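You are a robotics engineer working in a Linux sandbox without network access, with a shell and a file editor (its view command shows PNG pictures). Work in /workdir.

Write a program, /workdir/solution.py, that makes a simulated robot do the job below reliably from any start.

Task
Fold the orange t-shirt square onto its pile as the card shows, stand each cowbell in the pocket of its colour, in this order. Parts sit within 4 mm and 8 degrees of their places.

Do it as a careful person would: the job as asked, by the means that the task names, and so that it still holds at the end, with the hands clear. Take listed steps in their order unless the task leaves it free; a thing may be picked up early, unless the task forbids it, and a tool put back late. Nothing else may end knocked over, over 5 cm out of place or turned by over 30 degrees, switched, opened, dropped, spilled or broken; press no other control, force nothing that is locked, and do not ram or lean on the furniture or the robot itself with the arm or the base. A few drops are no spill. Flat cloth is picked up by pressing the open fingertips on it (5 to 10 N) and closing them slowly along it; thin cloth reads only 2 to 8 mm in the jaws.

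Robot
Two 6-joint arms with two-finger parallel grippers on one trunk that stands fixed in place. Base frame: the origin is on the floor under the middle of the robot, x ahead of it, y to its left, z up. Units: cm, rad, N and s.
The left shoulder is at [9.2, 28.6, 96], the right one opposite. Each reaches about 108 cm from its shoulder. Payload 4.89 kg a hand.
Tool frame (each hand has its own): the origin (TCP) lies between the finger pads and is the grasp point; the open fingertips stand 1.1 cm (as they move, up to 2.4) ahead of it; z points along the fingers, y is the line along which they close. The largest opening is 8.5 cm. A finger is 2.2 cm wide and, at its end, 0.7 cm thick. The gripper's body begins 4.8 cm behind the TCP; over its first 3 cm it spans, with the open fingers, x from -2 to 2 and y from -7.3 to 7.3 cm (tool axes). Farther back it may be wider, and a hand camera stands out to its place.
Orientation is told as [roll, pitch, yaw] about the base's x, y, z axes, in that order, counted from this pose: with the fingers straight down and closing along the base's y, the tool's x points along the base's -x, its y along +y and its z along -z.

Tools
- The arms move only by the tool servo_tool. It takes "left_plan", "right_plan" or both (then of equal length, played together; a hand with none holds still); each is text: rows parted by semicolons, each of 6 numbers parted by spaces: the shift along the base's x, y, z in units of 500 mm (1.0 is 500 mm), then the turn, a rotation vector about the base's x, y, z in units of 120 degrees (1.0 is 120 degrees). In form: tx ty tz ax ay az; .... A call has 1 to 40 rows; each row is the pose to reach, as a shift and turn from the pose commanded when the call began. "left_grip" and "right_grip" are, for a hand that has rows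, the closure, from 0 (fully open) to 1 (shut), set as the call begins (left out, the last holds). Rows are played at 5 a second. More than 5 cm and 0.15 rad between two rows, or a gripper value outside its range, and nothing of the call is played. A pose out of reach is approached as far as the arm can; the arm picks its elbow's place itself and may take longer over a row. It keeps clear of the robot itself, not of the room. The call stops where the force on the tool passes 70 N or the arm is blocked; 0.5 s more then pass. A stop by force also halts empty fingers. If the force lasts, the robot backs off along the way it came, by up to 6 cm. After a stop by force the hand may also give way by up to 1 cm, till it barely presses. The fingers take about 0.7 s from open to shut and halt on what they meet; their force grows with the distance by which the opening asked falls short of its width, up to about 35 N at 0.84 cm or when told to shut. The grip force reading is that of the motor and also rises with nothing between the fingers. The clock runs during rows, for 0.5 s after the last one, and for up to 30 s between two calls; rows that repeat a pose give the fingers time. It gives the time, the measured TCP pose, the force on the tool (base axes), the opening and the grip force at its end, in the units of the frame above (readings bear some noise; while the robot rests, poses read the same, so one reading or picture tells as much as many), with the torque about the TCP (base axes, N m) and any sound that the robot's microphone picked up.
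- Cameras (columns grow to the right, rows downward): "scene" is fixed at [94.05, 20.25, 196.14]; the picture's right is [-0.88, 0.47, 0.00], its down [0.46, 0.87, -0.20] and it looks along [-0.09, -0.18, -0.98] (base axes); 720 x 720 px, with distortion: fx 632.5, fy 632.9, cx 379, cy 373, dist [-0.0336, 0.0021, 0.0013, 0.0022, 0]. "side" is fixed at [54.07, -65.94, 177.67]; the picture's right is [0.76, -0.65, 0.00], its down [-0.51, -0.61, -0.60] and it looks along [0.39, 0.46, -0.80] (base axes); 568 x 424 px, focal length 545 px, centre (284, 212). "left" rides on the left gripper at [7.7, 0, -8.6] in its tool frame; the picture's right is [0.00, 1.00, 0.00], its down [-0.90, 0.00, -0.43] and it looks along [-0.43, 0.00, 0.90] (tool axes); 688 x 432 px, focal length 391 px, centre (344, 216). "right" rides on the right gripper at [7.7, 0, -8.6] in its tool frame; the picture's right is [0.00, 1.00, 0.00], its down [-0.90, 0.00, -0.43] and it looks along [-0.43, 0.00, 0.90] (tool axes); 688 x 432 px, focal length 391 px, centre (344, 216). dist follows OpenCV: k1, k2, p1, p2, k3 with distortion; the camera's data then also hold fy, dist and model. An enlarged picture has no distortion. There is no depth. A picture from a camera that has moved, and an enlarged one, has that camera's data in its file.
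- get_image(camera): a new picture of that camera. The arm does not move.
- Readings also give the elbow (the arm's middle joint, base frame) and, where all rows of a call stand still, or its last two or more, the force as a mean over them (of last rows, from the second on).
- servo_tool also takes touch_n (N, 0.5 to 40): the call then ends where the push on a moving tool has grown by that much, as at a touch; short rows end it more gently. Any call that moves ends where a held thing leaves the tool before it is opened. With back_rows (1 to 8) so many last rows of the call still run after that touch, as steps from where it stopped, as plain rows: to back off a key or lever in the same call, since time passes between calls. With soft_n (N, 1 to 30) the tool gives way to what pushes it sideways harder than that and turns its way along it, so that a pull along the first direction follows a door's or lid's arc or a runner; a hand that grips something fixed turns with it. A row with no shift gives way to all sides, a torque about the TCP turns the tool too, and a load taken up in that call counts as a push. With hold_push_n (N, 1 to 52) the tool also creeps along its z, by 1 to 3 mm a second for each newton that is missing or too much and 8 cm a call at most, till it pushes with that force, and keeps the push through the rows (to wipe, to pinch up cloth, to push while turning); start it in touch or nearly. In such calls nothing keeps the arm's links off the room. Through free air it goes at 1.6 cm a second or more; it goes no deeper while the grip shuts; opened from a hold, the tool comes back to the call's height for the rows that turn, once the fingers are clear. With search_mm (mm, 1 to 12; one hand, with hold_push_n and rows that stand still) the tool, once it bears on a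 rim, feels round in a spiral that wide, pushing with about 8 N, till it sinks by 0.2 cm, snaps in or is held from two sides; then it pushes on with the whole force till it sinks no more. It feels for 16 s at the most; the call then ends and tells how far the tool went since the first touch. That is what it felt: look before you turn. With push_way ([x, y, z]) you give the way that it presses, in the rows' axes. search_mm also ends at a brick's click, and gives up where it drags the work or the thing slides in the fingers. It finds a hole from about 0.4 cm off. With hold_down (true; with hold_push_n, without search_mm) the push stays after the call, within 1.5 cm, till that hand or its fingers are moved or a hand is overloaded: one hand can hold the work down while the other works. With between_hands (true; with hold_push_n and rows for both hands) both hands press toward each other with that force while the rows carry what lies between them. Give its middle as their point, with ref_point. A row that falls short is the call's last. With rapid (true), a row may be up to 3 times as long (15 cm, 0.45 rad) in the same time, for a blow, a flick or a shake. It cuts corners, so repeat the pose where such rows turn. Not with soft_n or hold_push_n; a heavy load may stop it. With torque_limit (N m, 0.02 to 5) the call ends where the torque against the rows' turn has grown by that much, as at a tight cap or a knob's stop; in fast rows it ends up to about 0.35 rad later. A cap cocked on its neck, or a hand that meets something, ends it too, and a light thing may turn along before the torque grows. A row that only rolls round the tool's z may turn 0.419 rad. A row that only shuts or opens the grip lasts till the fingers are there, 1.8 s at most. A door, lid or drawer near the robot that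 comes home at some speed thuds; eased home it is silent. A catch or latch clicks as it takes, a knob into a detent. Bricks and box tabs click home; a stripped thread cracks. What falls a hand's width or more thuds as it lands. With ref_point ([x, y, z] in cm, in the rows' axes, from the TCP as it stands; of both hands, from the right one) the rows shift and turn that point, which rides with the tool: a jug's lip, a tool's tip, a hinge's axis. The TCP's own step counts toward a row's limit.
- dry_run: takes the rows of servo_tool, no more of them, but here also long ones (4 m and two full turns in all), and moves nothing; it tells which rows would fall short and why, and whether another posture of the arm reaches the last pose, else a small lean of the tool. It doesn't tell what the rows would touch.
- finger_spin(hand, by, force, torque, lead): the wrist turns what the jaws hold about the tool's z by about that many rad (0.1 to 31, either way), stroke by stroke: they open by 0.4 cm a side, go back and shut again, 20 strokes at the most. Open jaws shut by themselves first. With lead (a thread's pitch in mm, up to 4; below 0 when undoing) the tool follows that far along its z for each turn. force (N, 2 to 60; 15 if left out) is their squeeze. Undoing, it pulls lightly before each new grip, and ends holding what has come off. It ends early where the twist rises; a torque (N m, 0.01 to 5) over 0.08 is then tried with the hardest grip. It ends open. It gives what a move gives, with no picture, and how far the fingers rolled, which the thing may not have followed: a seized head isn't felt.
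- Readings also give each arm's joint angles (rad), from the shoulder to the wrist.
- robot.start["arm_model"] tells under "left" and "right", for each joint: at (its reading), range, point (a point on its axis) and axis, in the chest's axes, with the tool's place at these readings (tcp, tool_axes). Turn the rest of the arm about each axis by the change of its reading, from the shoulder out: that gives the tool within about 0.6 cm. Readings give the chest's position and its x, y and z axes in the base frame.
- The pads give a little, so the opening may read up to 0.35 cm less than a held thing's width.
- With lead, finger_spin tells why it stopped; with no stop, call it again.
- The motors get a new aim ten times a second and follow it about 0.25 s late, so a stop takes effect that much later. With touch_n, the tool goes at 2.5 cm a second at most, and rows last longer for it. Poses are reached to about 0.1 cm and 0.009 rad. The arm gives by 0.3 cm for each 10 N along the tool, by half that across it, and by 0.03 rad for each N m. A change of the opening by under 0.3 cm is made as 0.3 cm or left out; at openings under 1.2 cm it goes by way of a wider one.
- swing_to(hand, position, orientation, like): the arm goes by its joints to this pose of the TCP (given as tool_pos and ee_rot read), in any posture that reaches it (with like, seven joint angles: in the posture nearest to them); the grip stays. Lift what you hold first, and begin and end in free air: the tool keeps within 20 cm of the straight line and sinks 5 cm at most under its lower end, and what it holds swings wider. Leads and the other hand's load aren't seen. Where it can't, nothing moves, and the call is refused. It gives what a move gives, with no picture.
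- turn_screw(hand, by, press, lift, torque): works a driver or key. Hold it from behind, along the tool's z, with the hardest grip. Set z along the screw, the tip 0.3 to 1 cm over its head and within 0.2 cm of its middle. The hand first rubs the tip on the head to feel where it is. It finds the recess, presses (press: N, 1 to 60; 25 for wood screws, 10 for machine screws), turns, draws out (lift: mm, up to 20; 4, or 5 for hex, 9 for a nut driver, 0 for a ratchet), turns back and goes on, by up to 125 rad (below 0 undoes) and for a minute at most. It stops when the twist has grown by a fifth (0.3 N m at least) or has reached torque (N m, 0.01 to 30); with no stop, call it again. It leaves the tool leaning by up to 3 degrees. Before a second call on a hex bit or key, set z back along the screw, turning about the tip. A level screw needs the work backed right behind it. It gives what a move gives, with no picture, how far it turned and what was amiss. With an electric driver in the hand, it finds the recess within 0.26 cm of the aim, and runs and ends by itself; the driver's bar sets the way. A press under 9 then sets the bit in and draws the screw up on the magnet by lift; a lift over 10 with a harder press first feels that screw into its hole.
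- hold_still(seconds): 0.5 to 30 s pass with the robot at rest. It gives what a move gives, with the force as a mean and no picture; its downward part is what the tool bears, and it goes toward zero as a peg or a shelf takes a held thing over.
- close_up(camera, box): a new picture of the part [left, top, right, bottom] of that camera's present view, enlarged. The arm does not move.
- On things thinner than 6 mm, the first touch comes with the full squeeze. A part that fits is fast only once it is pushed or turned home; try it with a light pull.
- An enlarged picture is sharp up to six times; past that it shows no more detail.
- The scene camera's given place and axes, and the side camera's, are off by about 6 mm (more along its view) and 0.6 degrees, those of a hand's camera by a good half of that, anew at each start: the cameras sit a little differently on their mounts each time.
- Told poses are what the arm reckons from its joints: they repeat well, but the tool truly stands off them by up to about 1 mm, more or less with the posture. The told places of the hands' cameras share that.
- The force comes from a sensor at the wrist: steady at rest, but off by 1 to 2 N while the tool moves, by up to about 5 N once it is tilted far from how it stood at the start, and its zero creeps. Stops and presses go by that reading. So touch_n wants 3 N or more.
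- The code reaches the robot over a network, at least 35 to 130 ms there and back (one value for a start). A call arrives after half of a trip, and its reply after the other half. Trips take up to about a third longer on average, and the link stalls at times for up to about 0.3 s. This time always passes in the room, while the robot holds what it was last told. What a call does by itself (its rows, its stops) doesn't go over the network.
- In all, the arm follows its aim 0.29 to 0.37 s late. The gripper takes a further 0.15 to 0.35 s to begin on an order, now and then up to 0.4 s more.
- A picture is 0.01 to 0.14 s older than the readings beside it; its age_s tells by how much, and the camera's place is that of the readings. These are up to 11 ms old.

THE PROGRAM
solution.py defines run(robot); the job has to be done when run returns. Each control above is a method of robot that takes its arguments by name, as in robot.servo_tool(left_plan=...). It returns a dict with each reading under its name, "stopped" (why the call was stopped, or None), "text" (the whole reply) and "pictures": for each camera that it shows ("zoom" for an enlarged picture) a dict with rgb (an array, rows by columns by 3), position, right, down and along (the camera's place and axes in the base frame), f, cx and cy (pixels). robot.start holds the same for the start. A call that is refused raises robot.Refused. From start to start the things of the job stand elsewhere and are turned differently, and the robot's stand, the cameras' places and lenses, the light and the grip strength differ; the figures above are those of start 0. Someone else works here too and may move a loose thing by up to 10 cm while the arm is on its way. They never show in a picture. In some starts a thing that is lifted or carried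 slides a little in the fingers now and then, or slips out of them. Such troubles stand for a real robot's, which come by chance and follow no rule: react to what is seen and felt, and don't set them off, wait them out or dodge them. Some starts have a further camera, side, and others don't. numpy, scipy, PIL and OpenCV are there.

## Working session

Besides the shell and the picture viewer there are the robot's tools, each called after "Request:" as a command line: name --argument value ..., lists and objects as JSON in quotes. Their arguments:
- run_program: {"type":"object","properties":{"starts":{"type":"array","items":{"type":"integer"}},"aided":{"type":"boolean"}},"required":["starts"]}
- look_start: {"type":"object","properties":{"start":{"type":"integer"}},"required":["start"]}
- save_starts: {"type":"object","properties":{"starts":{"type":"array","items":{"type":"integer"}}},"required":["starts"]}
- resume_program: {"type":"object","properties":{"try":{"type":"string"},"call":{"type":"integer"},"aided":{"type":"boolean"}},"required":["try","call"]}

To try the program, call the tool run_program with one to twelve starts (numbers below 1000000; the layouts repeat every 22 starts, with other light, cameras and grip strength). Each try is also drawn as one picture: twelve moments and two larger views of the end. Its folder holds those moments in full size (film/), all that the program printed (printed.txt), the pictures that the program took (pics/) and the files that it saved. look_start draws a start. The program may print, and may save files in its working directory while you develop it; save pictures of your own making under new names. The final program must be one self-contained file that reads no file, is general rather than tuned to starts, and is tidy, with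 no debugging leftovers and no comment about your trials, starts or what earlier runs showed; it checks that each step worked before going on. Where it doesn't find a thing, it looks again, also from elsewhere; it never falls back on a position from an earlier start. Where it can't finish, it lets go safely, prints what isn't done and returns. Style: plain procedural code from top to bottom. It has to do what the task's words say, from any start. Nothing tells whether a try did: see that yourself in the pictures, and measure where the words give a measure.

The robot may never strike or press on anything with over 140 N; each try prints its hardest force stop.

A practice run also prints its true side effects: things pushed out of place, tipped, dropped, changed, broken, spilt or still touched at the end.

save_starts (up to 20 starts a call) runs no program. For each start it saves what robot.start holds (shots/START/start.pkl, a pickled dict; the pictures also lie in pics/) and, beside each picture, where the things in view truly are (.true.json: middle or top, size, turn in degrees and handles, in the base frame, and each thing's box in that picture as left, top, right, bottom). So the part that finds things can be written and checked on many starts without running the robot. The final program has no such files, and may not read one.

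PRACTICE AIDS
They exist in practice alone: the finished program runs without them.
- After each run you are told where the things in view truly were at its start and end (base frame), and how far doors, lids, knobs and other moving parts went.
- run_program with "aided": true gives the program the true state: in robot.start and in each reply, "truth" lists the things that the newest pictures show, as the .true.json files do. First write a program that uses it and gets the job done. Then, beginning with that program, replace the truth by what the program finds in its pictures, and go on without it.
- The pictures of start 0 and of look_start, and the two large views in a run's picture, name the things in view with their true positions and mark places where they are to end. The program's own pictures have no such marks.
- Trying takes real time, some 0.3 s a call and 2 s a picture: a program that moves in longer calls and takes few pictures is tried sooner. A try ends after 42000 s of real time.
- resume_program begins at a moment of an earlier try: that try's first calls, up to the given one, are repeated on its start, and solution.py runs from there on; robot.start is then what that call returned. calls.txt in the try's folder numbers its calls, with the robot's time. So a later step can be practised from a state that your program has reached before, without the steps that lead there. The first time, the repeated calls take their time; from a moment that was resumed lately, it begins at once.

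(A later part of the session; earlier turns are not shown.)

```bash
cd /workdir && cat src/b_see.py
```

```text
# ---------------------------------------------------------------- pictures

def in_table_frame(picture, camera):
    """A picture's data in the table's frame. A hand's camera is placed by what it saw of its fingers."""
    shot = dict(picture, camera=camera, position=state["axes"].T @ (picture["position"] - state["origin"]))
    for name in ("right", "down", "along"):
        shot[name] = state["axes"].T @ picture[name]
    if camera in state["mount"]:
        position, turn = measured(camera)
        shot["position"] = position + turn @ state["mount"][camera]
    return shot


def take(camera):
    """A new picture. A hand's first one, of the table and with open fingers, calibrates its camera."""
    reply = state["reply"] = state["robot"].get_image(camera=camera)
    picture = reply["pictures"][camera]
    if camera not in state["tint"]:
        note_mount(camera, picture)
        note_tint(in_table_frame(picture, camera), (30, -60), (28, 58))
    return in_table_frame(picture, camera)


def pixels(shot, points):
    """Where points fall in a picture, as column and row."""
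    ray = points - shot["position"]
    depth = np.maximum(ray @ shot["along"], 1e-3)
    x, y = np.clip(ray @ shot["right"] / depth, -3, 3), np.clip(ray @ shot["down"] / depth, -3, 3)
    if shot.get("dist") is not None:
        k1, k2, p1, p2, k3 = shot["dist"]
        r2 = x * x + y * y
        gain = 1 + k1 * r2 + k2 * r2 ** 2 + k3 * r2 ** 3
        x, y = x * gain + 2 * p1 * x * y + p2 * (r2 + 2 * x * x), y * gain + p1 * (r2 + 2 * y * y) + 2 * p2 * x * y
    return np.stack([shot["f"] * x + shot["cx"] - 0.5, shot.get("fy", shot["f"]) * y + shot["cy"] - 0.5], -1)


def plan_view(shot, middle, half, height=0.0, scale=6):
    """A picture redrawn as a map of the plane at this height; x runs down the rows, y along the columns."""
    half = np.broadcast_to(half, 2)
    axes = [middle[i] - half[i] + np.arange(int(2 * half[i] * scale) + 1) / scale for i in (0, 1)]
    places = np.stack(np.meshgrid(*axes, indexing="ij"), -1)
    where = pixels(shot, np.dstack([places, np.full(places.shape[:2], height)])).astype(np.float32)
    clear = np.ones(shot["rgb"].shape[:2], np.uint8)
    if shot["camera"] in HANDS:
        for side in (-1, 1):
            fingers = np.array([(0.28, 0.25), (0.32, 0.13), (0.44, 0.13), (0.72, 0.38), (1.0, 0.44), (1.0, 0.6), (0.42, 0.6)])
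            cv2.fillPoly(clear, [(fingers * (side, 1) * shot["f"] + (shot["cx"], shot["cy"])).astype(np.int32)], 0)
    rgb = cv2.remap(cv2.GaussianBlur(shot["rgb"], (0, 0), 0.8), where, None, cv2.INTER_LINEAR)
    logs = np.log(rgb.astype(np.float32) + 3)
    eye = shot["position"]
    return {"rgb": rgb, "places": places, "scale": scale, "light": logs.mean(-1),
            "behind": eye[:2] + (places - eye[:2]) * eye[2] / (eye[2] - height),
            "seen": cv2.remap(clear, where, None, cv2.INTER_NEAREST) > 0,
            "chroma": logs[..., ::2] - logs[..., 1:2] - state["tint"].get(shot["camera"], 0.0)}


def note_tint(shot, middle, half):
    """Takes the table top, the bluest large thing in view, as a camera's colour reference."""
    state["tint"].pop(shot["camera"], None)
    view = plan_view(shot, middle, half, scale=2)
    chroma = view["chroma"][view["seen"] & (view["light"] > np.log(45))]
    blueness = 2 * chroma[:, 1] - chroma[:, 0]
    low, high = np.percentile(blueness, [85, 96])
    tint = np.median(chroma[(blueness > low) & (blueness < high)], 0)
    state["tint"][shot["camera"]] = np.median(chroma[np.linalg.norm(chroma - tint, axis=1) < 0.15], 0)


def opened(mask, size):
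    disc = cv2.getStructuringElement(cv2.MORPH_ELLIPSE, (int(size) | 1, int(size) | 1))
    return cv2.morphologyEx(mask.astype(np.uint8), cv2.MORPH_OPEN, disc) > 0


def grown(mask, size):
    disc = cv2.getStructuringElement(cv2.MORPH_ELLIPSE, (int(size) | 1, int(size) | 1))
    return cv2.dilate(mask.astype(np.uint8), disc) > 0


def blobs(mask, least):
    """The connected parts of a mask with at least so many pixels, largest first."""
    _, labels, stats, _ = cv2.connectedComponentsWithStats(mask.astype(np.uint8))
    return [labels == i + 1 for i in np.argsort(-stats[1:, 4]) if stats[i + 1, 4] >= least]


def edge_field(shot):
    """For each pixel the edge's strength (0 to 1) and its direction, as a vector at twice the angle."""
    if "edges" not in shot:
        logs = np.log(cv2.GaussianBlur(shot["rgb"].astype(np.float32), (0, 0), 1.1) + 12)
        light = logs.mean(-1, keepdims=True)
        channels = light + 2.0 * (logs - light)
        dx, dy = (cv2.Sobel(channels, -1, *order) / 8 for order in ((1, 0), (0, 1)))
        field = np.dstack([(dy * dy - dx * dx).mean(-1), (-2 * dx * dy).mean(-1)])
        strength = np.linalg.norm(field, axis=-1, keepdims=True) ** 0.5 + 1e-6
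        shot["edges"] = field / strength / (strength + 0.05)
    return shot["edges"]


def pieces(corners, closed=False, length=0.3):
    """A line through these corners, cut into short pieces."""
    corners = np.array([*corners, *corners[:closed]], float)
    run = np.concatenate([[0], np.cumsum(np.linalg.norm(np.diff(corners, axis=0), axis=1))])
    marks = np.linspace(0, run[-1], int(run[-1] / length) + 2)
    points = np.stack([np.interp(marks, run, corners[:, i]) for i in range(3)], 1)
    return np.stack([points[:-1], points[1:]], 1)


def edge_match(shot, outline, shifts):
    """How well an outline, under each of the shifts, lies on the picture's edges."""
    ends = pixels(shot, outline)
    run = (ends[:, 1] - ends[:, 0]) @ (1, 1j)
    way = run ** 2 / (np.abs(run) ** 2 + 1e-9)
    weight = np.abs(run) / np.abs(run).sum()
    found = cv2.remap(edge_field(shot), pixels(shot, outline.mean(1) + shifts[:, None]).astype(np.float32), None, cv2.INTER_LINEAR)
    return found[..., 0] @ (way.real * weight) + found[..., 1] @ (way.imag * weight)


def grid(span, step, dimensions=2):
    marks = np.arange(-round(span / step), round(span / step) + 1) * step
    return np.stack(np.meshgrid(*[marks] * dimensions, *[[0.0]] * (3 - dimensions)), -1).reshape(-1, 3)


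def best_fit(shot, outline_at, place, yaws, span, step):
    """The score, place and yaw at which an outline fits best, searched first widely and then finely."""
    best = (-1.0, place, 0.0)
    for _ in range(3):
        shifts = grid(span, step)
        for yaw in yaws:
            scores = edge_match(shot, outline_at(place, yaw), shifts)
            if scores.max() > best[0]:
                best = scores.max(), place + shifts[np.argmax(scores), :2], yaw
        score, place, yaw = best
        span, step, yaws = step, step / 2.5, yaw + (yaws[1] - yaws[0]) * np.array([-0.8, -0.4, 0, 0.4, 0.8])
        best = (-1.0, place, yaw)
    return score, place, yaw


def note_mount(hand, picture):
    """Finds where a hand's camera really sits, from the edges of the open fingers in its picture."""
    turn = state["axes"] @ measured(hand)[1]
    shot = dict(picture, position=CAMERA_MOUNT, **{name: turn.T @ picture[name] for name in ("right", "down", "along")})
    lines = ([(1.1, 4.44, 1.0), (1.1, 4.44, -2.65)], [(1.1, 4.96, 1.0), (1.1, 4.96, -2.65), (1.1, 4.44, -2.65)],
             [(1.1, 4.96, 1.1), (1.1, 4.26, 1.1)], [(-1.0, 4.26, 0.6), (-1.0, 4.26, -1.85)],
             [(0.8, 4.26, 1.02), (-0.7, 4.26, 1.02)])
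    outline = np.vstack([pieces(np.multiply(line, (1, side, 1))) for line in lines for side in (-1, 1)])
    shift = np.zeros(3)
    for span, step in ((1.2, 0.1), (0.14, 0.02)):
        shifts = shift + grid(span, step, 3)
        scores = edge_match(shot, outline, shifts)
        shift = shifts[np.argmax(scores)]
    if scores.max() > 0.5:
        state["mount"][hand] = CAMERA_MOUNT - shift


def look_pose(hand, place, distance, slant=15.0, yaw=None):
    """A pose whose camera sees the place from this distance, in the picture's free upper half."""
    if yaw is None:
        yaw = bearing(place - state["shoulder"][hand][:2])
    for slant in np.arange(slant, 60, 3):
        turn = grip_turn(yaw, slant - 17)
        eye = np.array([*(place - distance * np.sin(np.radians(slant)) * heading(yaw)),
                        distance * np.cos(np.radians(slant))])
        pose = eye - turn @ CAMERA_MOUNT, turn
        if posture(hand, pose)[0] > 1.5:
            break
    return pose


def look(place, distance, slant=15.0, yaw=None, hand=None):
    """A picture of a place, by default from the nearer hand; the other hand gets out of the way."""
    place = np.asarray(place, float)
    hand = hand or nearer_hand(place)
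    travel({hand: look_pose(hand, place, distance, slant, yaw)}, {hand: OPEN})
    return take(hand)


# ---------------------------------------------------------------- the table

def top_and_rim(view):
    """The table's blue top, and whatever is as warm in colour as its wooden rim."""
    top = view["seen"] & (np.linalg.norm(view["chroma"], axis=-1) < 0.2) & (view["light"] > np.log(30))
    return opened(top, 1.5 * view["scale"]), view["seen"] & (view["chroma"][..., 0] > 0.3)


def table_edge(view, axis):
    """Where the table's front edge (axis 0) or left end (axis 1) lies, and how many cm of it show."""
    top, rim = top_and_rim(view)
    inward, gap = (1, -1)[axis], round(0.6 * view["scale"])
    counts = (np.roll(top, -inward * gap, axis) & np.roll(rim, inward * gap, axis)).sum(1 - axis)
    counts[:gap + 1] = counts[-gap - 1:] = 0
    best = np.argmax(counts)
    near = slice(max(best - 2 * gap, 0), best + 2 * gap + 1)
    offsets = view["places"].mean(1 - axis)[near, axis]
    return np.average(offsets, weights=counts[near] + 1e-6) - inward * TABLE_RIM, counts[best] / view["scale"]


def set_frame(corner, angle):
    state["origin"], state["axes"] = np.array([*corner, TABLE_TOP]), about_z(angle)
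    state["shoulder"] = {hand: state["axes"].T @ ((6.0, 42.0 * SIDE[hand], 96.0) - state["origin"]) for hand in HANDS}
    state["aim"] = {hand: measured(hand) for hand in HANDS}


def shift_frame(shift):
    set_frame((state["origin"] + state["axes"] @ (*shift, 0))[:2], bearing(state["axes"][:, 0]))


def find_table(picture):
    """Sets the frame roughly, from the scene camera's picture. Tells whether the table's corner was found."""
    set_frame((0.0, 0.0), 0.0)
    shot = in_table_frame(picture, "scene")
    note_tint(shot, (85, -15), (55, 75))
    view = plan_view(shot, (90, -15), (75, 115), scale=3)
    top, rim = top_and_rim(view)
    edges = view["places"][grown(top, 3) & ~top & grown(rim, 5)]

    def sharpness(angle):
        return sum(np.sum(np.histogram(edges @ heading(angle + turn), np.arange(-220, 220, 0.7))[0] ** 2.0)
                   for turn in (0, 90))

    angle = max(np.arange(0, 90, 0.25), key=sharpness)
    spread = view["places"][blobs(top, 1)[0]]
    set_frame((0.0, 0.0), min(angle, angle - 90, key=lambda depth: np.std(spread @ heading(depth))))
    view = plan_view(in_table_frame(picture, "scene"), (45, -10), (75, 110), scale=4)
    (front, front_length), (end, end_length) = table_edge(view, 0), table_edge(view, 1)
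    shift_frame((front, end))
    return front_length > 35 and end_length > 25
```

```bash
cd /workdir && cat src/c_find.py
```

```text
def on_table(places, margin=0.0):
    middle = np.array([TABLE_DEPTH, -TABLE_WIDTH]) / 2
    return to_rectangle(places, middle, 0.0, np.abs(middle)) < -margin


def nearest_colour(chroma, names):
    """For each chroma, the index of the name that it resembles most."""
    return np.linalg.norm(chroma[..., None, :] - np.array([CHROMA[name] for name in names]), axis=-1).argmin(-1)


def chroma_inside(shot, corners):
    """The colour of the part of a picture that these points span. Its palest pixels, the glare, don't count."""
    mask = np.zeros(shot["rgb"].shape[:2], np.uint8)
    cv2.fillConvexPoly(mask, cv2.convexHull(pixels(shot, corners).astype(np.int32)), 1)
    if not mask.any():
        return np.zeros(2)
    rgb = shot["rgb"][mask > 0] + 3.0
    chroma = np.log(rgb[:, ::2] / rgb[:, 1:2]) - state["tint"][shot["camera"]]
    return np.median(chroma[np.argsort(-np.linalg.norm(chroma, axis=1))[:len(chroma) // 2 + 1]], 0)


# ---------------------------------------------------------------- finding the board

def box(middle, yaw, half, height):
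    corners = np.array([(1, 1), (-1, 1), (-1, -1), (1, -1)]) * half @ about_z(yaw)[:2, :2].T + middle
    return np.column_stack([corners, np.full(4, height)])


def pocket_place(board, index):
    return board[0] + (index - 2) * POCKET_PITCH * heading(board[1] + 90)


def board_outline(place, yaw):
    lines = [box(place, yaw, BOARD_HALF, POCKET_FLOOR)]
    for index in range(5):
        lines += [box(pocket_place((place, yaw), index), yaw, half, POCKET_RIM) for half in ((2.4, 1.79), (2.0, 1.42))]
    return np.vstack([pieces(line, True, 0.5) for line in lines])


def fit_board(shot, board, span):
    """The board's middle and yaw (across its length) near a guess, or None."""
    score, place, yaw = best_fit(shot, board_outline, board[0], board[1] + np.arange(-3, 4) * 2.0, span, 0.2)
    return (place, yaw) if score > 0.33 else None


def spot_board(shot):
    """Searches a whole picture for the board: a bar of its size that is not coloured like the table."""
    view = plan_view(shot, (30, -45), (40, 55), 2.0, 2)
    odd = (view["seen"] & on_table(view["places"], -1) & (np.linalg.norm(view["chroma"], axis=-1) > 0.22)).astype(np.float32)
    window = grid(16, 0.5)[:, 1::-1].reshape(65, 65, 2)
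    best = (0.0,)
    for yaw in range(0, 180, 5):
        gap = to_rectangle(window, np.zeros(2), yaw, BOARD_HALF)
        inside, around = gap < -0.3, (gap > 0.5) & (gap < 2.5)
        scores = cv2.filter2D(odd, -1, (inside / inside.sum() - around / around.sum()).astype(np.float32))
        if scores.max() > best[0]:
            best = scores.max(), view["places"].reshape(-1, 2)[scores.argmax()], yaw
    return fit_board(shot, best[1:], 2.0) if best[0] > 0.55 else None


def pocket_colours(shot, board):
    """The pockets' colours along the board, or None unless they are the five of the bells."""
    chroma = [chroma_inside(shot, box(pocket_place(board, index), board[1], (1.5, 1.0), 2.1)) for index in range(5)]
    names = [COLOURS[index] for index in nearest_colour(np.array(chroma), COLOURS)]
    return names if len(set(names)) == 5 else None


# ---------------------------------------------------------------- finding the bells

def bell_rings():
    """Points on the bell's mouth, shoulder and crown; x is its long side and z runs up to its loop."""
    angles = np.radians(np.arange(0, 360, 15))
    oval = np.column_stack([np.sign(part) * np.abs(part) ** 0.59 for part in (np.cos(angles), np.sin(angles))] + [np.ones(24)])
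    return np.vstack([oval * ring for ring in ((1.81, 1.25, 0.0), (1.42, 0.99, 4.0), (1.24, 0.88, 4.4))])


BELL_BODY = bell_rings()
BELL_LOOP = np.array([(-0.86, 0, 4.5), (-0.86, 0, 5.52), (-0.61, 0, 5.77), (0.61, 0, 5.77), (0.86, 0, 5.52), (0.86, 0, 4.5)])
LYING = Rotation.from_euler("zy", [90, 94], degrees=True).as_matrix()


def bell_pose(place, yaw, floor=0.0, lying=False):
    """The pose of the middle of the mouth of a bell that stands or lies at this place."""
    turn = about_z(yaw) @ LYING if lying else about_z(yaw)
    return np.array([*(place - 2.95 * turn[:2, 2]), floor + 1.25 * lying]), turn


def bell_place(pose):
    return pose[0][:2] + 2.95 * pose[1][:2, 2]


def stands(pose):
    return pose[1][2, 2] > 0.9


def bell_outline(shot, pose):
    body, loop = (points @ pose[1].T + pose[0] for points in (BELL_BODY, BELL_LOOP))
    hull = cv2.convexHull(pixels(shot, body).astype(np.float32), returnPoints=False)[:, 0]
    wire = pieces(loop)
    across = np.cross(wire[:, 1] - wire[:, 0], wire[:, 0] - shot["position"])
    across = 0.15 * (across / np.linalg.norm(across, axis=1, keepdims=True))[:, None]
    crown = [pieces(body[-24:], True)] if stands(pose) else []
    return np.vstack([pieces(body[hull], True), wire + across, wire - across, *crown])


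def bell_colour(shot, pose):
    core = (BELL_BODY * (0.7, 0.7, 0.8) + (0, 0, 0.6)) @ pose[1].T + pose[0]
    return list(CHROMA)[nearest_colour(chroma_inside(shot, core), CHROMA)]


def fit_bell(shot, place, span, floor=0.0):
    """The score and pose of the bell, standing or lying, that fits best near a place."""
    fits = []
    for lying in (False, True):
        score, found, yaw = best_fit(shot, lambda at, yaw: bell_outline(shot, bell_pose(at, yaw, floor, lying)),
                                     place, np.arange(0, 180 + 180 * lying, 15.0), span, 0.2)
        fits.append((score, bell_pose(found, yaw, floor, lying)))
    return max(fits, key=lambda fit: fit[0])


def spot_bell(shot, colour, middle, half):
    """Searches a part of the table for a bell: tries its outline on each patch that has its colour."""
    view = plan_view(shot, middle, half, 2.2, 4)
    to_board = to_rectangle(view["places"], *state["board"], BOARD_HALF)
    free = ~grown(~view["seen"], 5) & on_table(view["places"], -1) & (to_board > 0.6)
    kinds = nearest_colour(view["chroma"], CHROMA)
    patches = kinds == COLOURS.index(colour)
    if colour == "silver":
        ground = cv2.medianBlur((view["light"] * 40).astype(np.uint8), 31) / 40
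        patches &= ~grown(opened(~patches, 3), 5)
        patches &= (np.abs(view["light"] - ground) > 0.25) | (view["chroma"][..., 0] > 0.13)
    fits = [fit_bell(shot, view["places"][patch].mean(0), 1.8) for patch in blobs(grown(opened(patches & free, 2), 3), 18)[:5]]
    fits = [fit for fit in fits if fit[0] > 0.38 and bell_colour(shot, fit[1]) == colour]
    return max(fits, key=lambda fit: fit[0], default=(0.0, None))


# ---------------------------------------------------------------- finding cloth

def cloth_mask(view):
    """Where a view shows orange cloth, its print included."""
    red, scale = view["chroma"][..., 0], view["scale"]
    inland = on_table(view["behind"], 0.6) & view["seen"]
    warm = (red > np.where(inland, 0.42, 0.72)) & (view["chroma"][..., 1] < -0.3)
    orange = opened(warm & view["seen"] & (nearest_colour(view["chroma"], ("cloth", "gold", "red")) == 0), 0.5 * scale)
    gaps = ~grown(~grown(orange, 5 * scale), 5 * scale)
    printed = (np.linalg.norm(view["chroma"], axis=-1) > 0.17) & inland
    return opened(orange | opened(gaps & printed, 0.5 * scale), 0.5 * scale)


def outline_of(view, mask):
    contour = max(cv2.findContours(mask.astype(np.uint8), cv2.RETR_EXTERNAL, cv2.CHAIN_APPROX_NONE)[0], key=len)[:, 0]
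    return view["places"][contour[:, 1], contour[:, 0]]


def rectangle_of(outline, near_yaw=0.0):
    """The smallest rectangle round an outline as middle, yaw and half sizes; of its four yaws, the nearest."""
    yaw = near_yaw + wrap(cv2.minAreaRect(outline.astype(np.float32))[2] - near_yaw, 90)
    local = outline @ about_z(yaw)[:2, :2]
    return about_z(yaw)[:2, :2] @ (local.max(0) + local.min(0)) / 2, yaw, np.ptp(local, axis=0) / 2


def cloth_bodies(shot):
    """The outlines of the bulky pieces of cloth in a picture, largest first."""
    view = plan_view(shot, (21, -75), (24, 48), 3.0, 3)
    mask = cloth_mask(view)
    for hole in blobs(~mask, 1)[1:]:
        mask |= hole
    return [outline_of(view, part) for part in blobs(opened(mask, 9 * 3), 120 * 9)]


def shirt_outline(shot, middle, half, height):
    """The outline of the loose shirt, or None."""
    view = plan_view(shot, middle, half, height, 6)
    places = view["places"]
    apart = (to_rectangle(places, *state["pile"]) > 0.8) & (to_rectangle(places, *state["board"], BOARD_HALF) > 1.0)
    parts = blobs(opened(cloth_mask(view) & apart, 7), 150 * 36)
    return outline_of(view, parts[0]) if parts else None


def heap_ends(outline):
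    """The corner of the sleeve that sticks out beside the heap's deepest notch, and the tip opposite to it."""
    hull = np.sort(cv2.convexHull(outline.astype(np.float32), returnPoints=False)[:, 0])
    bays = [np.take(outline, range(a, b + 1), 0, mode="wrap") for a, b in zip(hull, [*hull[1:], hull[0] + len(outline)])]
    bay = max(bays, key=lambda points: to_segment(points, points[0], points[-1]).sum())
    middle = outline.mean(0)
    sleeve = max(bay[0], bay[-1], key=lambda end: wrap(bearing(end - middle) - bearing(bay.mean(0) - middle)))
    axis = bearing(middle - sleeve)
    return outline[np.argmin(outline @ heading(axis - 15))], outline[np.argmax(outline @ heading(axis + 12))]


def pile_rectangle(shot, middle):
    """The pile's top as a rectangle whose yaw points from the print to the collar, or None."""
    view = plan_view(shot, middle, 26, PILE_HEIGHT - 0.8, 5)
    mask = cloth_mask(view)
    for hole in blobs(~mask, 1)[1:]:
        mask |= hole
    parts = [rectangle_of(outline_of(view, part)) for part in blobs(opened(mask, 9 * 5), 250 * 25)]
    if not parts:
        return None
    middle, yaw, half = min(parts, key=lambda part: np.linalg.norm(part[0] - middle))
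    inside = to_rectangle(view["places"], middle, yaw, half) < -1.5
    printed = view["places"][inside & (view["chroma"][..., 0] < 0.4)]
    yaws = yaw + np.array([0, 180]) + 90 * (half[1] > half[0])
    away = middle - printed.mean(0) if len(printed) else heading(0)
    return middle, wrap(max(yaws, key=lambda angle: away @ heading(angle))), np.sort(half)[::-1]


# ---------------------------------------------------------------- surveys

def spot_bell_on_board(shot, colour):
    fits = [fit_bell(shot, pocket_place(state["board"], index), 3.0, POCKET_RIM - 0.3) for index in range(5)]
    fits = [fit for fit in fits if fit[0] > 0.38 and bell_colour(shot, fit[1]) == colour]
    return max(fits, key=lambda fit: fit[0], default=(0.0, None))


def survey(shot=None):
    """Finds the board and every bell that isn't in its pocket, from further viewpoints while one is missing."""
    views = [((16, -24), 54, 0.0), ((42, -24), 50, 0.0), ((18, -56), 50, None), ((10, -12), 36, None),
             ((10, -38), 36, None), ((30, -12), 36, None), ((30, -38), 36, None), ((22, -85), 50, None)]
    board, bells = None, {}
    for index, (place, distance, yaw) in enumerate(views):
        if index or shot is None:
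            shot = look(place, distance, yaw=yaw)
        if board is None:
            board = spot_board(shot)
            if board is None:
                continue
            note_board(shot, board)
            bells = {colour: pocket_pose(colour) for colour in state["seated"]}
        for colour in set(COLOURS) - set(bells):
            pose = spot_bell(shot, colour, place, (30, 40))[1]
            if pose is None and index in (3, 4, 5, 6):
                pose = spot_bell_on_board(shot, colour)[1]
            if pose is not None:
                bells[colour] = pose
        if len(bells) == len(COLOURS):
            break
    if board is None or "pockets" not in state:
        raise Trouble("the board with the pockets cannot be found")
    state["bells"] = bells


def note_board(shot, board):
    """Keeps the board's pose, always counted from the same end, and on first sight its pockets' colours."""
    if "pockets" in state:
        board = board[0], state["board"][1] + wrap(board[1] - state["board"][1], 180)
    elif pocket_colours(shot, board):
        state["pockets"] = pocket_colours(shot, board)
    state["board"] = board


def pocket_pose(colour):
    return bell_pose(pocket_place(state["board"], state["pockets"].index(colour)), state["board"][1], POCKET_FLOOR)


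def survey_cloth():
    """Finds the pile and the loose shirt; the pile is the bigger of the two."""
    for place, distance in (((20, -80), 54), ((18, -70), 60), ((22, -95), 50)):
        bodies = cloth_bodies(look(place, distance, yaw=0.0, hand="right"))
        if len(bodies) >= 2:
            state["pile"], state["heap"] = rectangle_of(bodies[0]), bodies[1]
            return
    raise Trouble("the shirt and its pile cannot be found")


def first_survey():
    """Finds the table, puts the frame on its corner as a hand's camera sees it, and finds the things."""
    if not find_table(state["robot"].start["pictures"]["scene"]):
        travel({})
        if not find_table(state["robot"].get_image(camera="scene")["pictures"]["scene"]):
            raise Trouble("the table cannot be found")
    shot = look((16, -24), 54, yaw=0.0)
    edges = table_edge(plan_view(shot, (0, -25), (7, 22)), 0), table_edge(plan_view(shot, (22, 0), (18, 7)), 1)
    shift = np.array([offset if length > 12 else 0.0 for offset, length in edges])
    shift_frame(shift)
    survey(dict(shot, position=shot["position"] - (*shift, 0)))
    survey_cloth()
```

```bash
cd /workdir && cat src/d_things.py
```

```text
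# ---------------------------------------------------------------- room for the hand

def slab(middle, yaw, half, height):
    """Points all over a level rectangle."""
    local = np.stack(np.meshgrid(*[np.linspace(-size, size, int(2 * size) + 2) for size in half]), -1).reshape(-1, 2)
    return np.column_stack([local @ about_z(yaw)[:2, :2].T + middle, np.full(len(local), height)])


def obstacles(without):
    """Points on all things on the table but one."""
    bell = np.vstack([BELL_BODY[::2], (BELL_BODY[:24:2] + BELL_BODY[24:48:2]) / 2, BELL_LOOP])
    parts = [bell @ pose[1].T + pose[0] for colour, pose in state["bells"].items() if colour != without]
    parts.append(slab(*state["pile"], PILE_HEIGHT + 2.5))
    if without != "board":
        parts += [slab(*state["board"], BOARD_HALF, height) for height in (1.2, POCKET_RIM)]
    if "heap" in state:
        middle = state["heap"].mean(0)
        parts += [np.insert(middle + (state["heap"][::2] - middle) * size, 2, height, 1)
                  for size, height in ((1.3, 0.8), (1.0, 3.0), (0.8, 6.0))]
    return np.vstack(parts)


def hand_boxes(width):
    """Middles and half sizes of boxes round the pads, the links, the body, the wrist and the camera."""
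    ahead = tips_ahead(width)
    return (np.array([(0, 0, ahead - 1.9), (0, 0, ahead - 5.5), (0, 0, -6.4), (0, 0, -18), (7.0, 0, -9.5)]),
            np.array([(1.1, width / 2 + 0.75, 1.9), (1.4, width / 2 + 2.5, 1.7), (2.0, 5.6 + width / 5, 1.6),
                      (4.2, 4.4, 10), (2.8, 3.0, 2.2)]))


def over_table(pose, width):
    middles, halves = hand_boxes(width)
    return (pose[0][2] + middles @ pose[1][2] - halves @ np.abs(pose[1][2])).min()


def has_room(hand, pose, width, points):
    """Whether the hand reaches a pose and touches neither the table nor any of the points there."""
    if lean_of(pose[1]) > 56 or over_table(pose, width) < 0.15 or not reaches(hand, pose):
        return False
    middles, halves = hand_boxes(width)
    local = (points[np.linalg.norm(points - pose[0], axis=1) < 22] - pose[0]) @ pose[1]
    return np.linalg.norm(np.maximum(np.abs(local[:, None] - middles) - halves, 0), axis=-1).min(initial=9) > 0.4


def awkwardness(hand, pose):
    """A cost for a pose: rolled far, near the end of the reach or over on the other arm's side."""
    spare, roll, _ = posture(hand, pose)
    return max(0, abs(roll) - 60) / 20 + max(0, 6 - spare) / 2 + 3 * (hand != nearer_hand(pose[0][:2]))


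# ---------------------------------------------------------------- carrying bells

def bell_grasps(pose):
    """Ways to hold a bell, the best first, as hand, pose and the bell's width between the fingers."""
    if stands(pose):
        yaw = bearing(pose[1][:, 0])
        kinds = [(yaw + turn, lean, along, (2.5, 3.6)[turn % 180 > 0], 4 * (turn % 180 > 0) + abs(lean) / 6 + 3 * (along > 3))
                 for turn in (0, 90, 180, 270) for lean in (0, 14, -14, 26, -26, 36) for along in (2.7, 3.6)]
    else:
        mouth = bearing(-pose[1][:, 2])
        kinds = [(mouth + turn, lean, 2.4, 3.6, cost) for turn, lean, cost in (
            (0, 37, 0), (180, -50, 0), (0, 0, 5), (180, 0, 5), (0, 20, 8), (180, 25, 8), (180, 37, 10))]
    found = []
    for yaw, lean, along, width, cost in kinds:
        turn, point = grip_turn(yaw, lean), pose[0] + along * pose[1][:, 2]
        grasp = tips_at(point, point[2], turn, width - 0.4)
        floor = pose[0][2] - 1.25 * (not stands(pose))
        grasp = backed(grasp, -1.0 + max(0.0, floor + 0.3 - over_table(backed(grasp, -1.0), 2.5)) / -turn[2, 2])
        found += [(cost + awkwardness(hand, grasp), hand, grasp, width) for hand in HANDS if reaches(hand, grasp)]
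    return [way[1:] for way in sorted(found, key=lambda way: way[0])]


def plan_carry(colour, goals):
    """The hand, its grasp, the bell's width and the first of the goals that it can be taken to, or None."""
    pose, points = state["bells"][colour], obstacles(colour)
    for hand, grasp, width in bell_grasps(pose):
        if has_room(hand, grasp, width + 2.0, points) and reaches(hand, backed(grasp, 8)):
            for goal in goals:
                there = carried(grasp, pose, goal)
                if has_room(hand, there, width + 1.1, points) and reaches(hand, shifted(there, UP * 8)):
                    return hand, grasp, width, goal
    return None


def pick_bell(colour, goals):
    """Looks at a bell from just above and takes it. Returns the plan for it, or None if it isn't in the hand."""
    hand, grasp, width, _ = plan_carry(colour, goals)
    travel({hand: backed(grasp, 8)}, {hand: width + 2.0})
    shot, old = take(hand), state["bells"][colour]
    score, pose = fit_bell(shot, bell_place(old), 1.4, old[0][2] - 1.25 * (not stands(old)))
    if score < 0.4 or bell_colour(shot, pose) != colour or stands(pose) != stands(old):
        return None
    state["bells"][colour] = pose
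    plan = plan_carry(colour, goals)
    if plan is None:
        return None
    hand, grasp, width, _ = plan
    if Rotation.from_matrix(grasp[1] @ state["aim"][hand][1].T).magnitude() > 0.3 or hand != shot["camera"]:
        travel({hand: backed(grasp, 8)}, {hand: width + 2.0})
    move({hand: [backed(grasp, 6)]})
    if move({hand: [grasp]}, step=0.5, hold=1, touch_n=6):
        set_fingers({hand: 0.0}, 4)
        if width - 1.4 < opening(hand) < width + 0.2:
            return plan
    let_go_of_bell(hand, width)
    return None


def let_go_of_bell(hand, width):
    set_fingers({hand: width + 1.1}, 3)
    move({hand: [backed(state["aim"][hand], 5), raised(backed(state["aim"][hand], 5))]}, step=3)


def carry_height(colour, start, end):
    """How far above the table a carried bell stays clear of what stands along its way."""
    points = obstacles(colour)
    beside = to_segment(points[:, :2], start, end)
    return 1.5 + max(points[beside < 4.5, 2].max(initial=0), points[beside < 11, 2].max(initial=0) - 4)


def lower_bell(hand, pose):
    """Lowers the held bell till it touches. Returns how far above the pose that is, or None if nothing is there."""
    if move({hand: [shifted(pose, UP * 1.1)]}, step=0.5, touch_n=6):
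        if move({hand: [shifted(pose, -UP * 0.7)]}, step=0.2, touch_n=4):
            return None
    return measured(hand)[0][2] - pose[0][2]


def held_bell(shot, hand, expected):
    """The pose of the bell in the hand, which may have slid or swung between the pads."""
    position, turn = measured(hand)
    shifts = grid(1.0, 0.05)[:, [0, 2, 1]] @ turn.T
    best = (0.3, expected)
    for swing in range(-24, 25, 2):
        swung = Rotation.from_rotvec(turn[:, 1] * np.radians(swing)).as_matrix()
        pose = carried(expected, (position, turn), (position, swung @ turn))
        scores = edge_match(shot, bell_outline(shot, pose), shifts)
        if scores.max() > best[0]:
            best = scores.max(), shifted(pose, shifts[scores.argmax()])
    return best[1]


def carry_bell(colour, goals, into_pocket=False):
    """Takes a bell to the first of the goals that it can get to. Tells whether it was set down there."""
    plan = pick_bell(colour, goals)
    if plan is None:
        return False
    hand, grasp, width, goal = plan
    pose = state["bells"][colour]
    there = carried(grasp, pose, goal)
    height = carry_height(colour, bell_place(pose), bell_place(goal)) + 1.5 * (not stands(pose))
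    way = [shifted(grasp, UP * max(1.5, height - pose[0][2])), shifted(there, UP * max(2.2, height - goal[0][2]))]
    done = move({hand: way + [shifted(there, UP * 2.2)]}, step=3, hold=1) and opening(hand) > 1.0
    if done and into_pocket:
        done = seat_held_bell(hand, colour, carried(pose, grasp, measured(hand)), goal)
    elif done:
        done = lower_bell(hand, there) is not None
    if not done and opening(hand) > 1.0:
        move({hand: [shifted(state["aim"][hand], -UP * 12)]}, step=0.4, touch_n=4)
    let_go_of_bell(hand, width)
    return done


def seat_held_bell(hand, colour, expected, goal):
    """Measures the held bell and the board in one picture, then feels the bell into its pocket."""
    shot = take(hand)
    board = fit_board(shot, state["board"], 0.8)
    if board is not None:
        note_board(shot, board)
    yaw = state["board"][1] + 180 * (goal[1][:2, 0] @ heading(state["board"][1]) < 0)
    goal = pocket_pose(colour)[0], about_z(yaw)
    there = carried(measured(hand), held_bell(shot, hand, expected), goal)
    there = carried(state["aim"][hand], measured(hand), there)
    for offset in ((0, 0), (0.25, 0), (-0.25, 0), (0, 0.25), (0, -0.25), (0.3, 0.3), (-0.3, -0.3), (0.3, -0.3), (-0.3, 0.3)):
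        pose = shifted(there, goal[1] @ (*offset, 0))
        move({hand: [shifted(pose, UP * 1.2)]}, step=1, hold=1)
        gap = lower_bell(hand, pose)
        if gap is None or gap < 0.25:
            return gap is not None
        move({hand: [shifted(state["aim"][hand], UP * 0.7)]})
    return False


def gap_to(areas, places):
    return np.min([to_rectangle(places, *area) for area in areas], axis=0)


def free_spots(colour, keep_off, near):
    """Places to set a bell down outside some areas: those near a place and with room round them first."""
    places = grid(34, 1.5)[:, :2] + (34, -34)
    points = obstacles(colour)
    room = np.min(np.linalg.norm(places[:, None] - points[points[:, 2] < 2, :2], axis=-1), 1)
    reach = np.min([np.linalg.norm(places - state["shoulder"][hand][:2], axis=1) for hand in HANDS], 0)
    good = on_table(places, 3.0) & (room > 3.2) & (gap_to([(*state["board"], BOARD_HALF), *keep_off], places) > 3.2)
    cost = np.linalg.norm(places - near, axis=1) + 3 * np.maximum(0, 7 - room) + 2 * np.maximum(0, np.abs(reach - 70) - 16)
    return places[good][np.argsort(cost[good])][:40]


def set_aside(colour, keep_off, near=None):
    """Stands a bell on a free spot. One that lies so that it can't be stood up is first turned round."""
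    pose = state["bells"][colour]
    spots = free_spots(colour, keep_off, bell_place(pose) if near is None else near)
    yaw = bearing(pose[1][:, 0] if stands(pose) else -pose[1][:, 2])
    turns = (0, 30, -30, 60, -60, 90, -90, 120, -120, 150, -150, 180)
    choices = [[bell_pose(spot, yaw + 90 * (not stands(pose)) + turn) for spot in spots for turn in turns]]
    if not stands(pose):
        inward = bearing(state["shoulder"][nearer_hand(bell_place(pose))][:2] - bell_place(pose))
        choices.append([bell_pose(spot, inward + turn, lying=True) for spot in spots for turn in turns[:5]])
    for goals in choices:
        if plan_carry(colour, goals):
            carry_bell(colour, goals)
            return True
    return False


# ---------------------------------------------------------------- sliding the board

def board_way(start, end):
    return [(start[0] + (end[0] - start[0]) * share, start[1] + (end[1] - start[1]) * share) for share in np.linspace(0, 1, 9)]


def swept(start, end, offset):
    """The areas that the board, and a hand that holds it this far from its middle, pass over."""
    way = board_way(start, end)
    return ([(*board, BOARD_HALF) for board in way]
            + [(middle + offset * heading(yaw + 90), yaw, np.array([6.6, 1.5])) for middle, yaw in way])


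def plan_slide(goal, points):
    """The hand, the offset of its grasp and its poses for sliding the board to a goal: past the fewest bells."""
    bells = np.array([bell_place(pose) for pose in state["bells"].values()])
    plans = []
    for offset in (0, 2.7, -2.7, 5.4, -5.4, 8.1, -8.1, 10.8, -10.8):
        hits = np.sum(gap_to(swept(state["board"], goal, offset), bells) < 2.4)
        for hand, side, lean in ((hand, side, lean) for hand in HANDS for side in (90, -90) for lean in (0, 18, 32)):
            poses = [tips_at(middle + offset * heading(yaw + 90), 0.5 + 0.018 * lean, grip_turn(yaw + side, lean), 6.6)
                     for middle, yaw in board_way(state["board"], goal)]
            if all(has_room(hand, pose, OPEN - 0.5, points) for pose in poses[::4]):
                cost = 10 * hits + abs(offset) / 3 + lean / 6 + max(awkwardness(hand, pose) for pose in poses[::4])
                plans.append((cost, hand, offset, poses))
    return min(plans, key=lambda plan: plan[0])[1:] if plans else None


def slide_board(goal):
    """Looks at the board from just above, takes it across its width and slides it along the table."""
    hand, _, poses = plan_slide(goal, np.empty((0, 3)))
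    travel({hand: backed(poses[0], 14)}, {hand: OPEN})
    shot = take(hand)
    board = fit_board(shot, state["board"], 1.0)
    if board is None:
        return
    note_board(shot, board)
    hand, _, poses = plan_slide(goal, np.empty((0, 3)))
    travel({hand: backed(poses[0], 7)}, {hand: OPEN - 0.5})
    if move({hand: poses[:1]}, step=0.5, touch_n=6):
        set_fingers({hand: 6.0}, 3)
        if opening(hand) > 6.15:
            move({hand: poses}, step=1.5, hold=1)
    set_fingers({hand: OPEN - 0.5}, 3)
    move({hand: [backed(state["aim"][hand], 7)]})


def board_refuge(area):
    """The place outside an area to which the board is slid with the least ado."""
    middle, yaw = state["board"]
    shifts = grid(40, 1.0)[:, :2]
    shifts = shifts[on_table(middle + shifts, 4.0)]
    bells = np.array([bell_place(pose) for pose in state["bells"].values()])
    staying = bells[to_rectangle(bells, *area) > 3.0]
    reach = np.min([np.linalg.norm(middle + shifts - state["shoulder"][hand][:2], axis=1) for hand in HANDS], 0)
    best = (np.inf,)
    for turn in range(-90, 91, 10):
        rim = pieces(box(middle, yaw + turn, BOARD_HALF, 0), True, 2.0)[:, 0, :2] + shifts[:, None]
        overhang = np.maximum(rim[..., 1].max(1), -3 * rim[..., 0].min(1)).clip(0)
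        hits = np.zeros((len(shifts), len(staying)), bool)
        for share in np.linspace(0, 1, 6):
            hits |= to_rectangle(staying - share * shifts[:, None], middle, yaw + share * turn, BOARD_HALF) < 2.4
        cost = np.linalg.norm(shifts, axis=1) + abs(turn) / 4 + 8 * hits.sum(1) + 1.5 * overhang + 2 * (reach - 88).clip(0)
        cost[(to_rectangle(rim, *area).min(1) < 0.7) | (overhang > 7.5)] = np.inf
        if cost.min() < best[0]:
            best = cost.min(), middle + shifts[cost.argmin()], yaw + turn
    if np.isinf(best[0]):
        raise Trouble("there is no room on the table to fold the shirt")
    return best[1:]


def arrange(goal_of_board, keep_off):
    """Slides the board to where the function goal_of_board says, and takes the bells out of its way and the areas."""
    for _ in range(16):
        goal, areas = goal_of_board(), []
        if goal is not None:
            plan = plan_slide(goal, np.empty((0, 3)))
            if plan is None:
                raise Trouble("the board is out of reach")
            areas = swept(state["board"], goal, plan[1])
        blocking = [colour for colour, pose in state["bells"].items()
                    if areas and gap_to(areas, bell_place(pose)) < 2.4 or keep_off and gap_to(keep_off, bell_place(pose)) < 2.6]
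        if blocking:
            if not any(set_aside(colour, areas + keep_off) for colour in blocking):
                raise Trouble("a cowbell is in the way and cannot be moved")
        elif goal is not None:
            slide_board(goal)
        else:
            return
        survey()
    raise Trouble("the board and the cowbells don't get to their places")


def clear_area(area):
    def refuge():
        inside = to_rectangle(slab(*state["board"], BOARD_HALF, 0)[:, :2], *area).min() < -0.3
        if inside and "board's home" not in state:
            state["board's home"] = state["board"]
        return board_refuge(area) if inside else None

    arrange(refuge, [area])


def put_board_back():
    def home():
        middle, yaw = state.get("board's home", state["board"])
        astray = np.linalg.norm(middle - state["board"][0]) > 1.5 or abs(yaw - state["board"][1]) > 6
        return (middle, yaw) if astray else None

    arrange(home, [])


# ---------------------------------------------------------------- the bells into their pockets

def check_pockets():
    """Looks at the board from close by and notes which bells stand in their pockets."""
    shot = look(state["board"][0], 34, 12, min(state["board"][1] + np.array([0, 180]), key=lambda yaw: abs(wrap(
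        yaw - bearing(state["board"][0] - state["shoulder"][nearer_hand(state["board"][0])][:2])))))
    board = fit_board(shot, state["board"], 1.0) or spot_board(shot)
    if board is None:
        return False
    note_board(shot, board)
    for colour in list(state["seated"]):
        goal = pocket_pose(colour)
        score, pose = fit_bell(shot, bell_place(goal), 1.0, POCKET_FLOOR)
        off, turned = np.linalg.norm(pose[0] - goal[0]), abs(wrap(bearing(pose[1][:, 0]) - board[1], 180))
        if score < 0.35 or not stands(pose) or off > 0.4 or turned > 9 or bell_colour(shot, pose) != colour:
            state["seated"].remove(colour)
    return True


def seat_bells():
    for _ in range(24):
        waiting = [colour for colour in COLOURS if colour not in state["seated"] and colour in state["bells"]]
        if not waiting:
            if check_pockets() and len(state["seated"]) == len(COLOURS):
                return
        for colour in waiting:
            pocket = pocket_pose(colour)
            goals = [pocket, (pocket[0], about_z(180) @ pocket[1])]
            if stands(state["bells"][colour]) and plan_carry(colour, goals):
                if carry_bell(colour, goals, into_pocket=True):
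                    state["seated"].add(colour)
                break
        else:
            any(set_aside(colour, [], state["board"][0]) for colour in waiting)
        survey()
    raise Trouble("not in their pockets: " + ", ".join(sorted(set(COLOURS) - state["seated"])))
```

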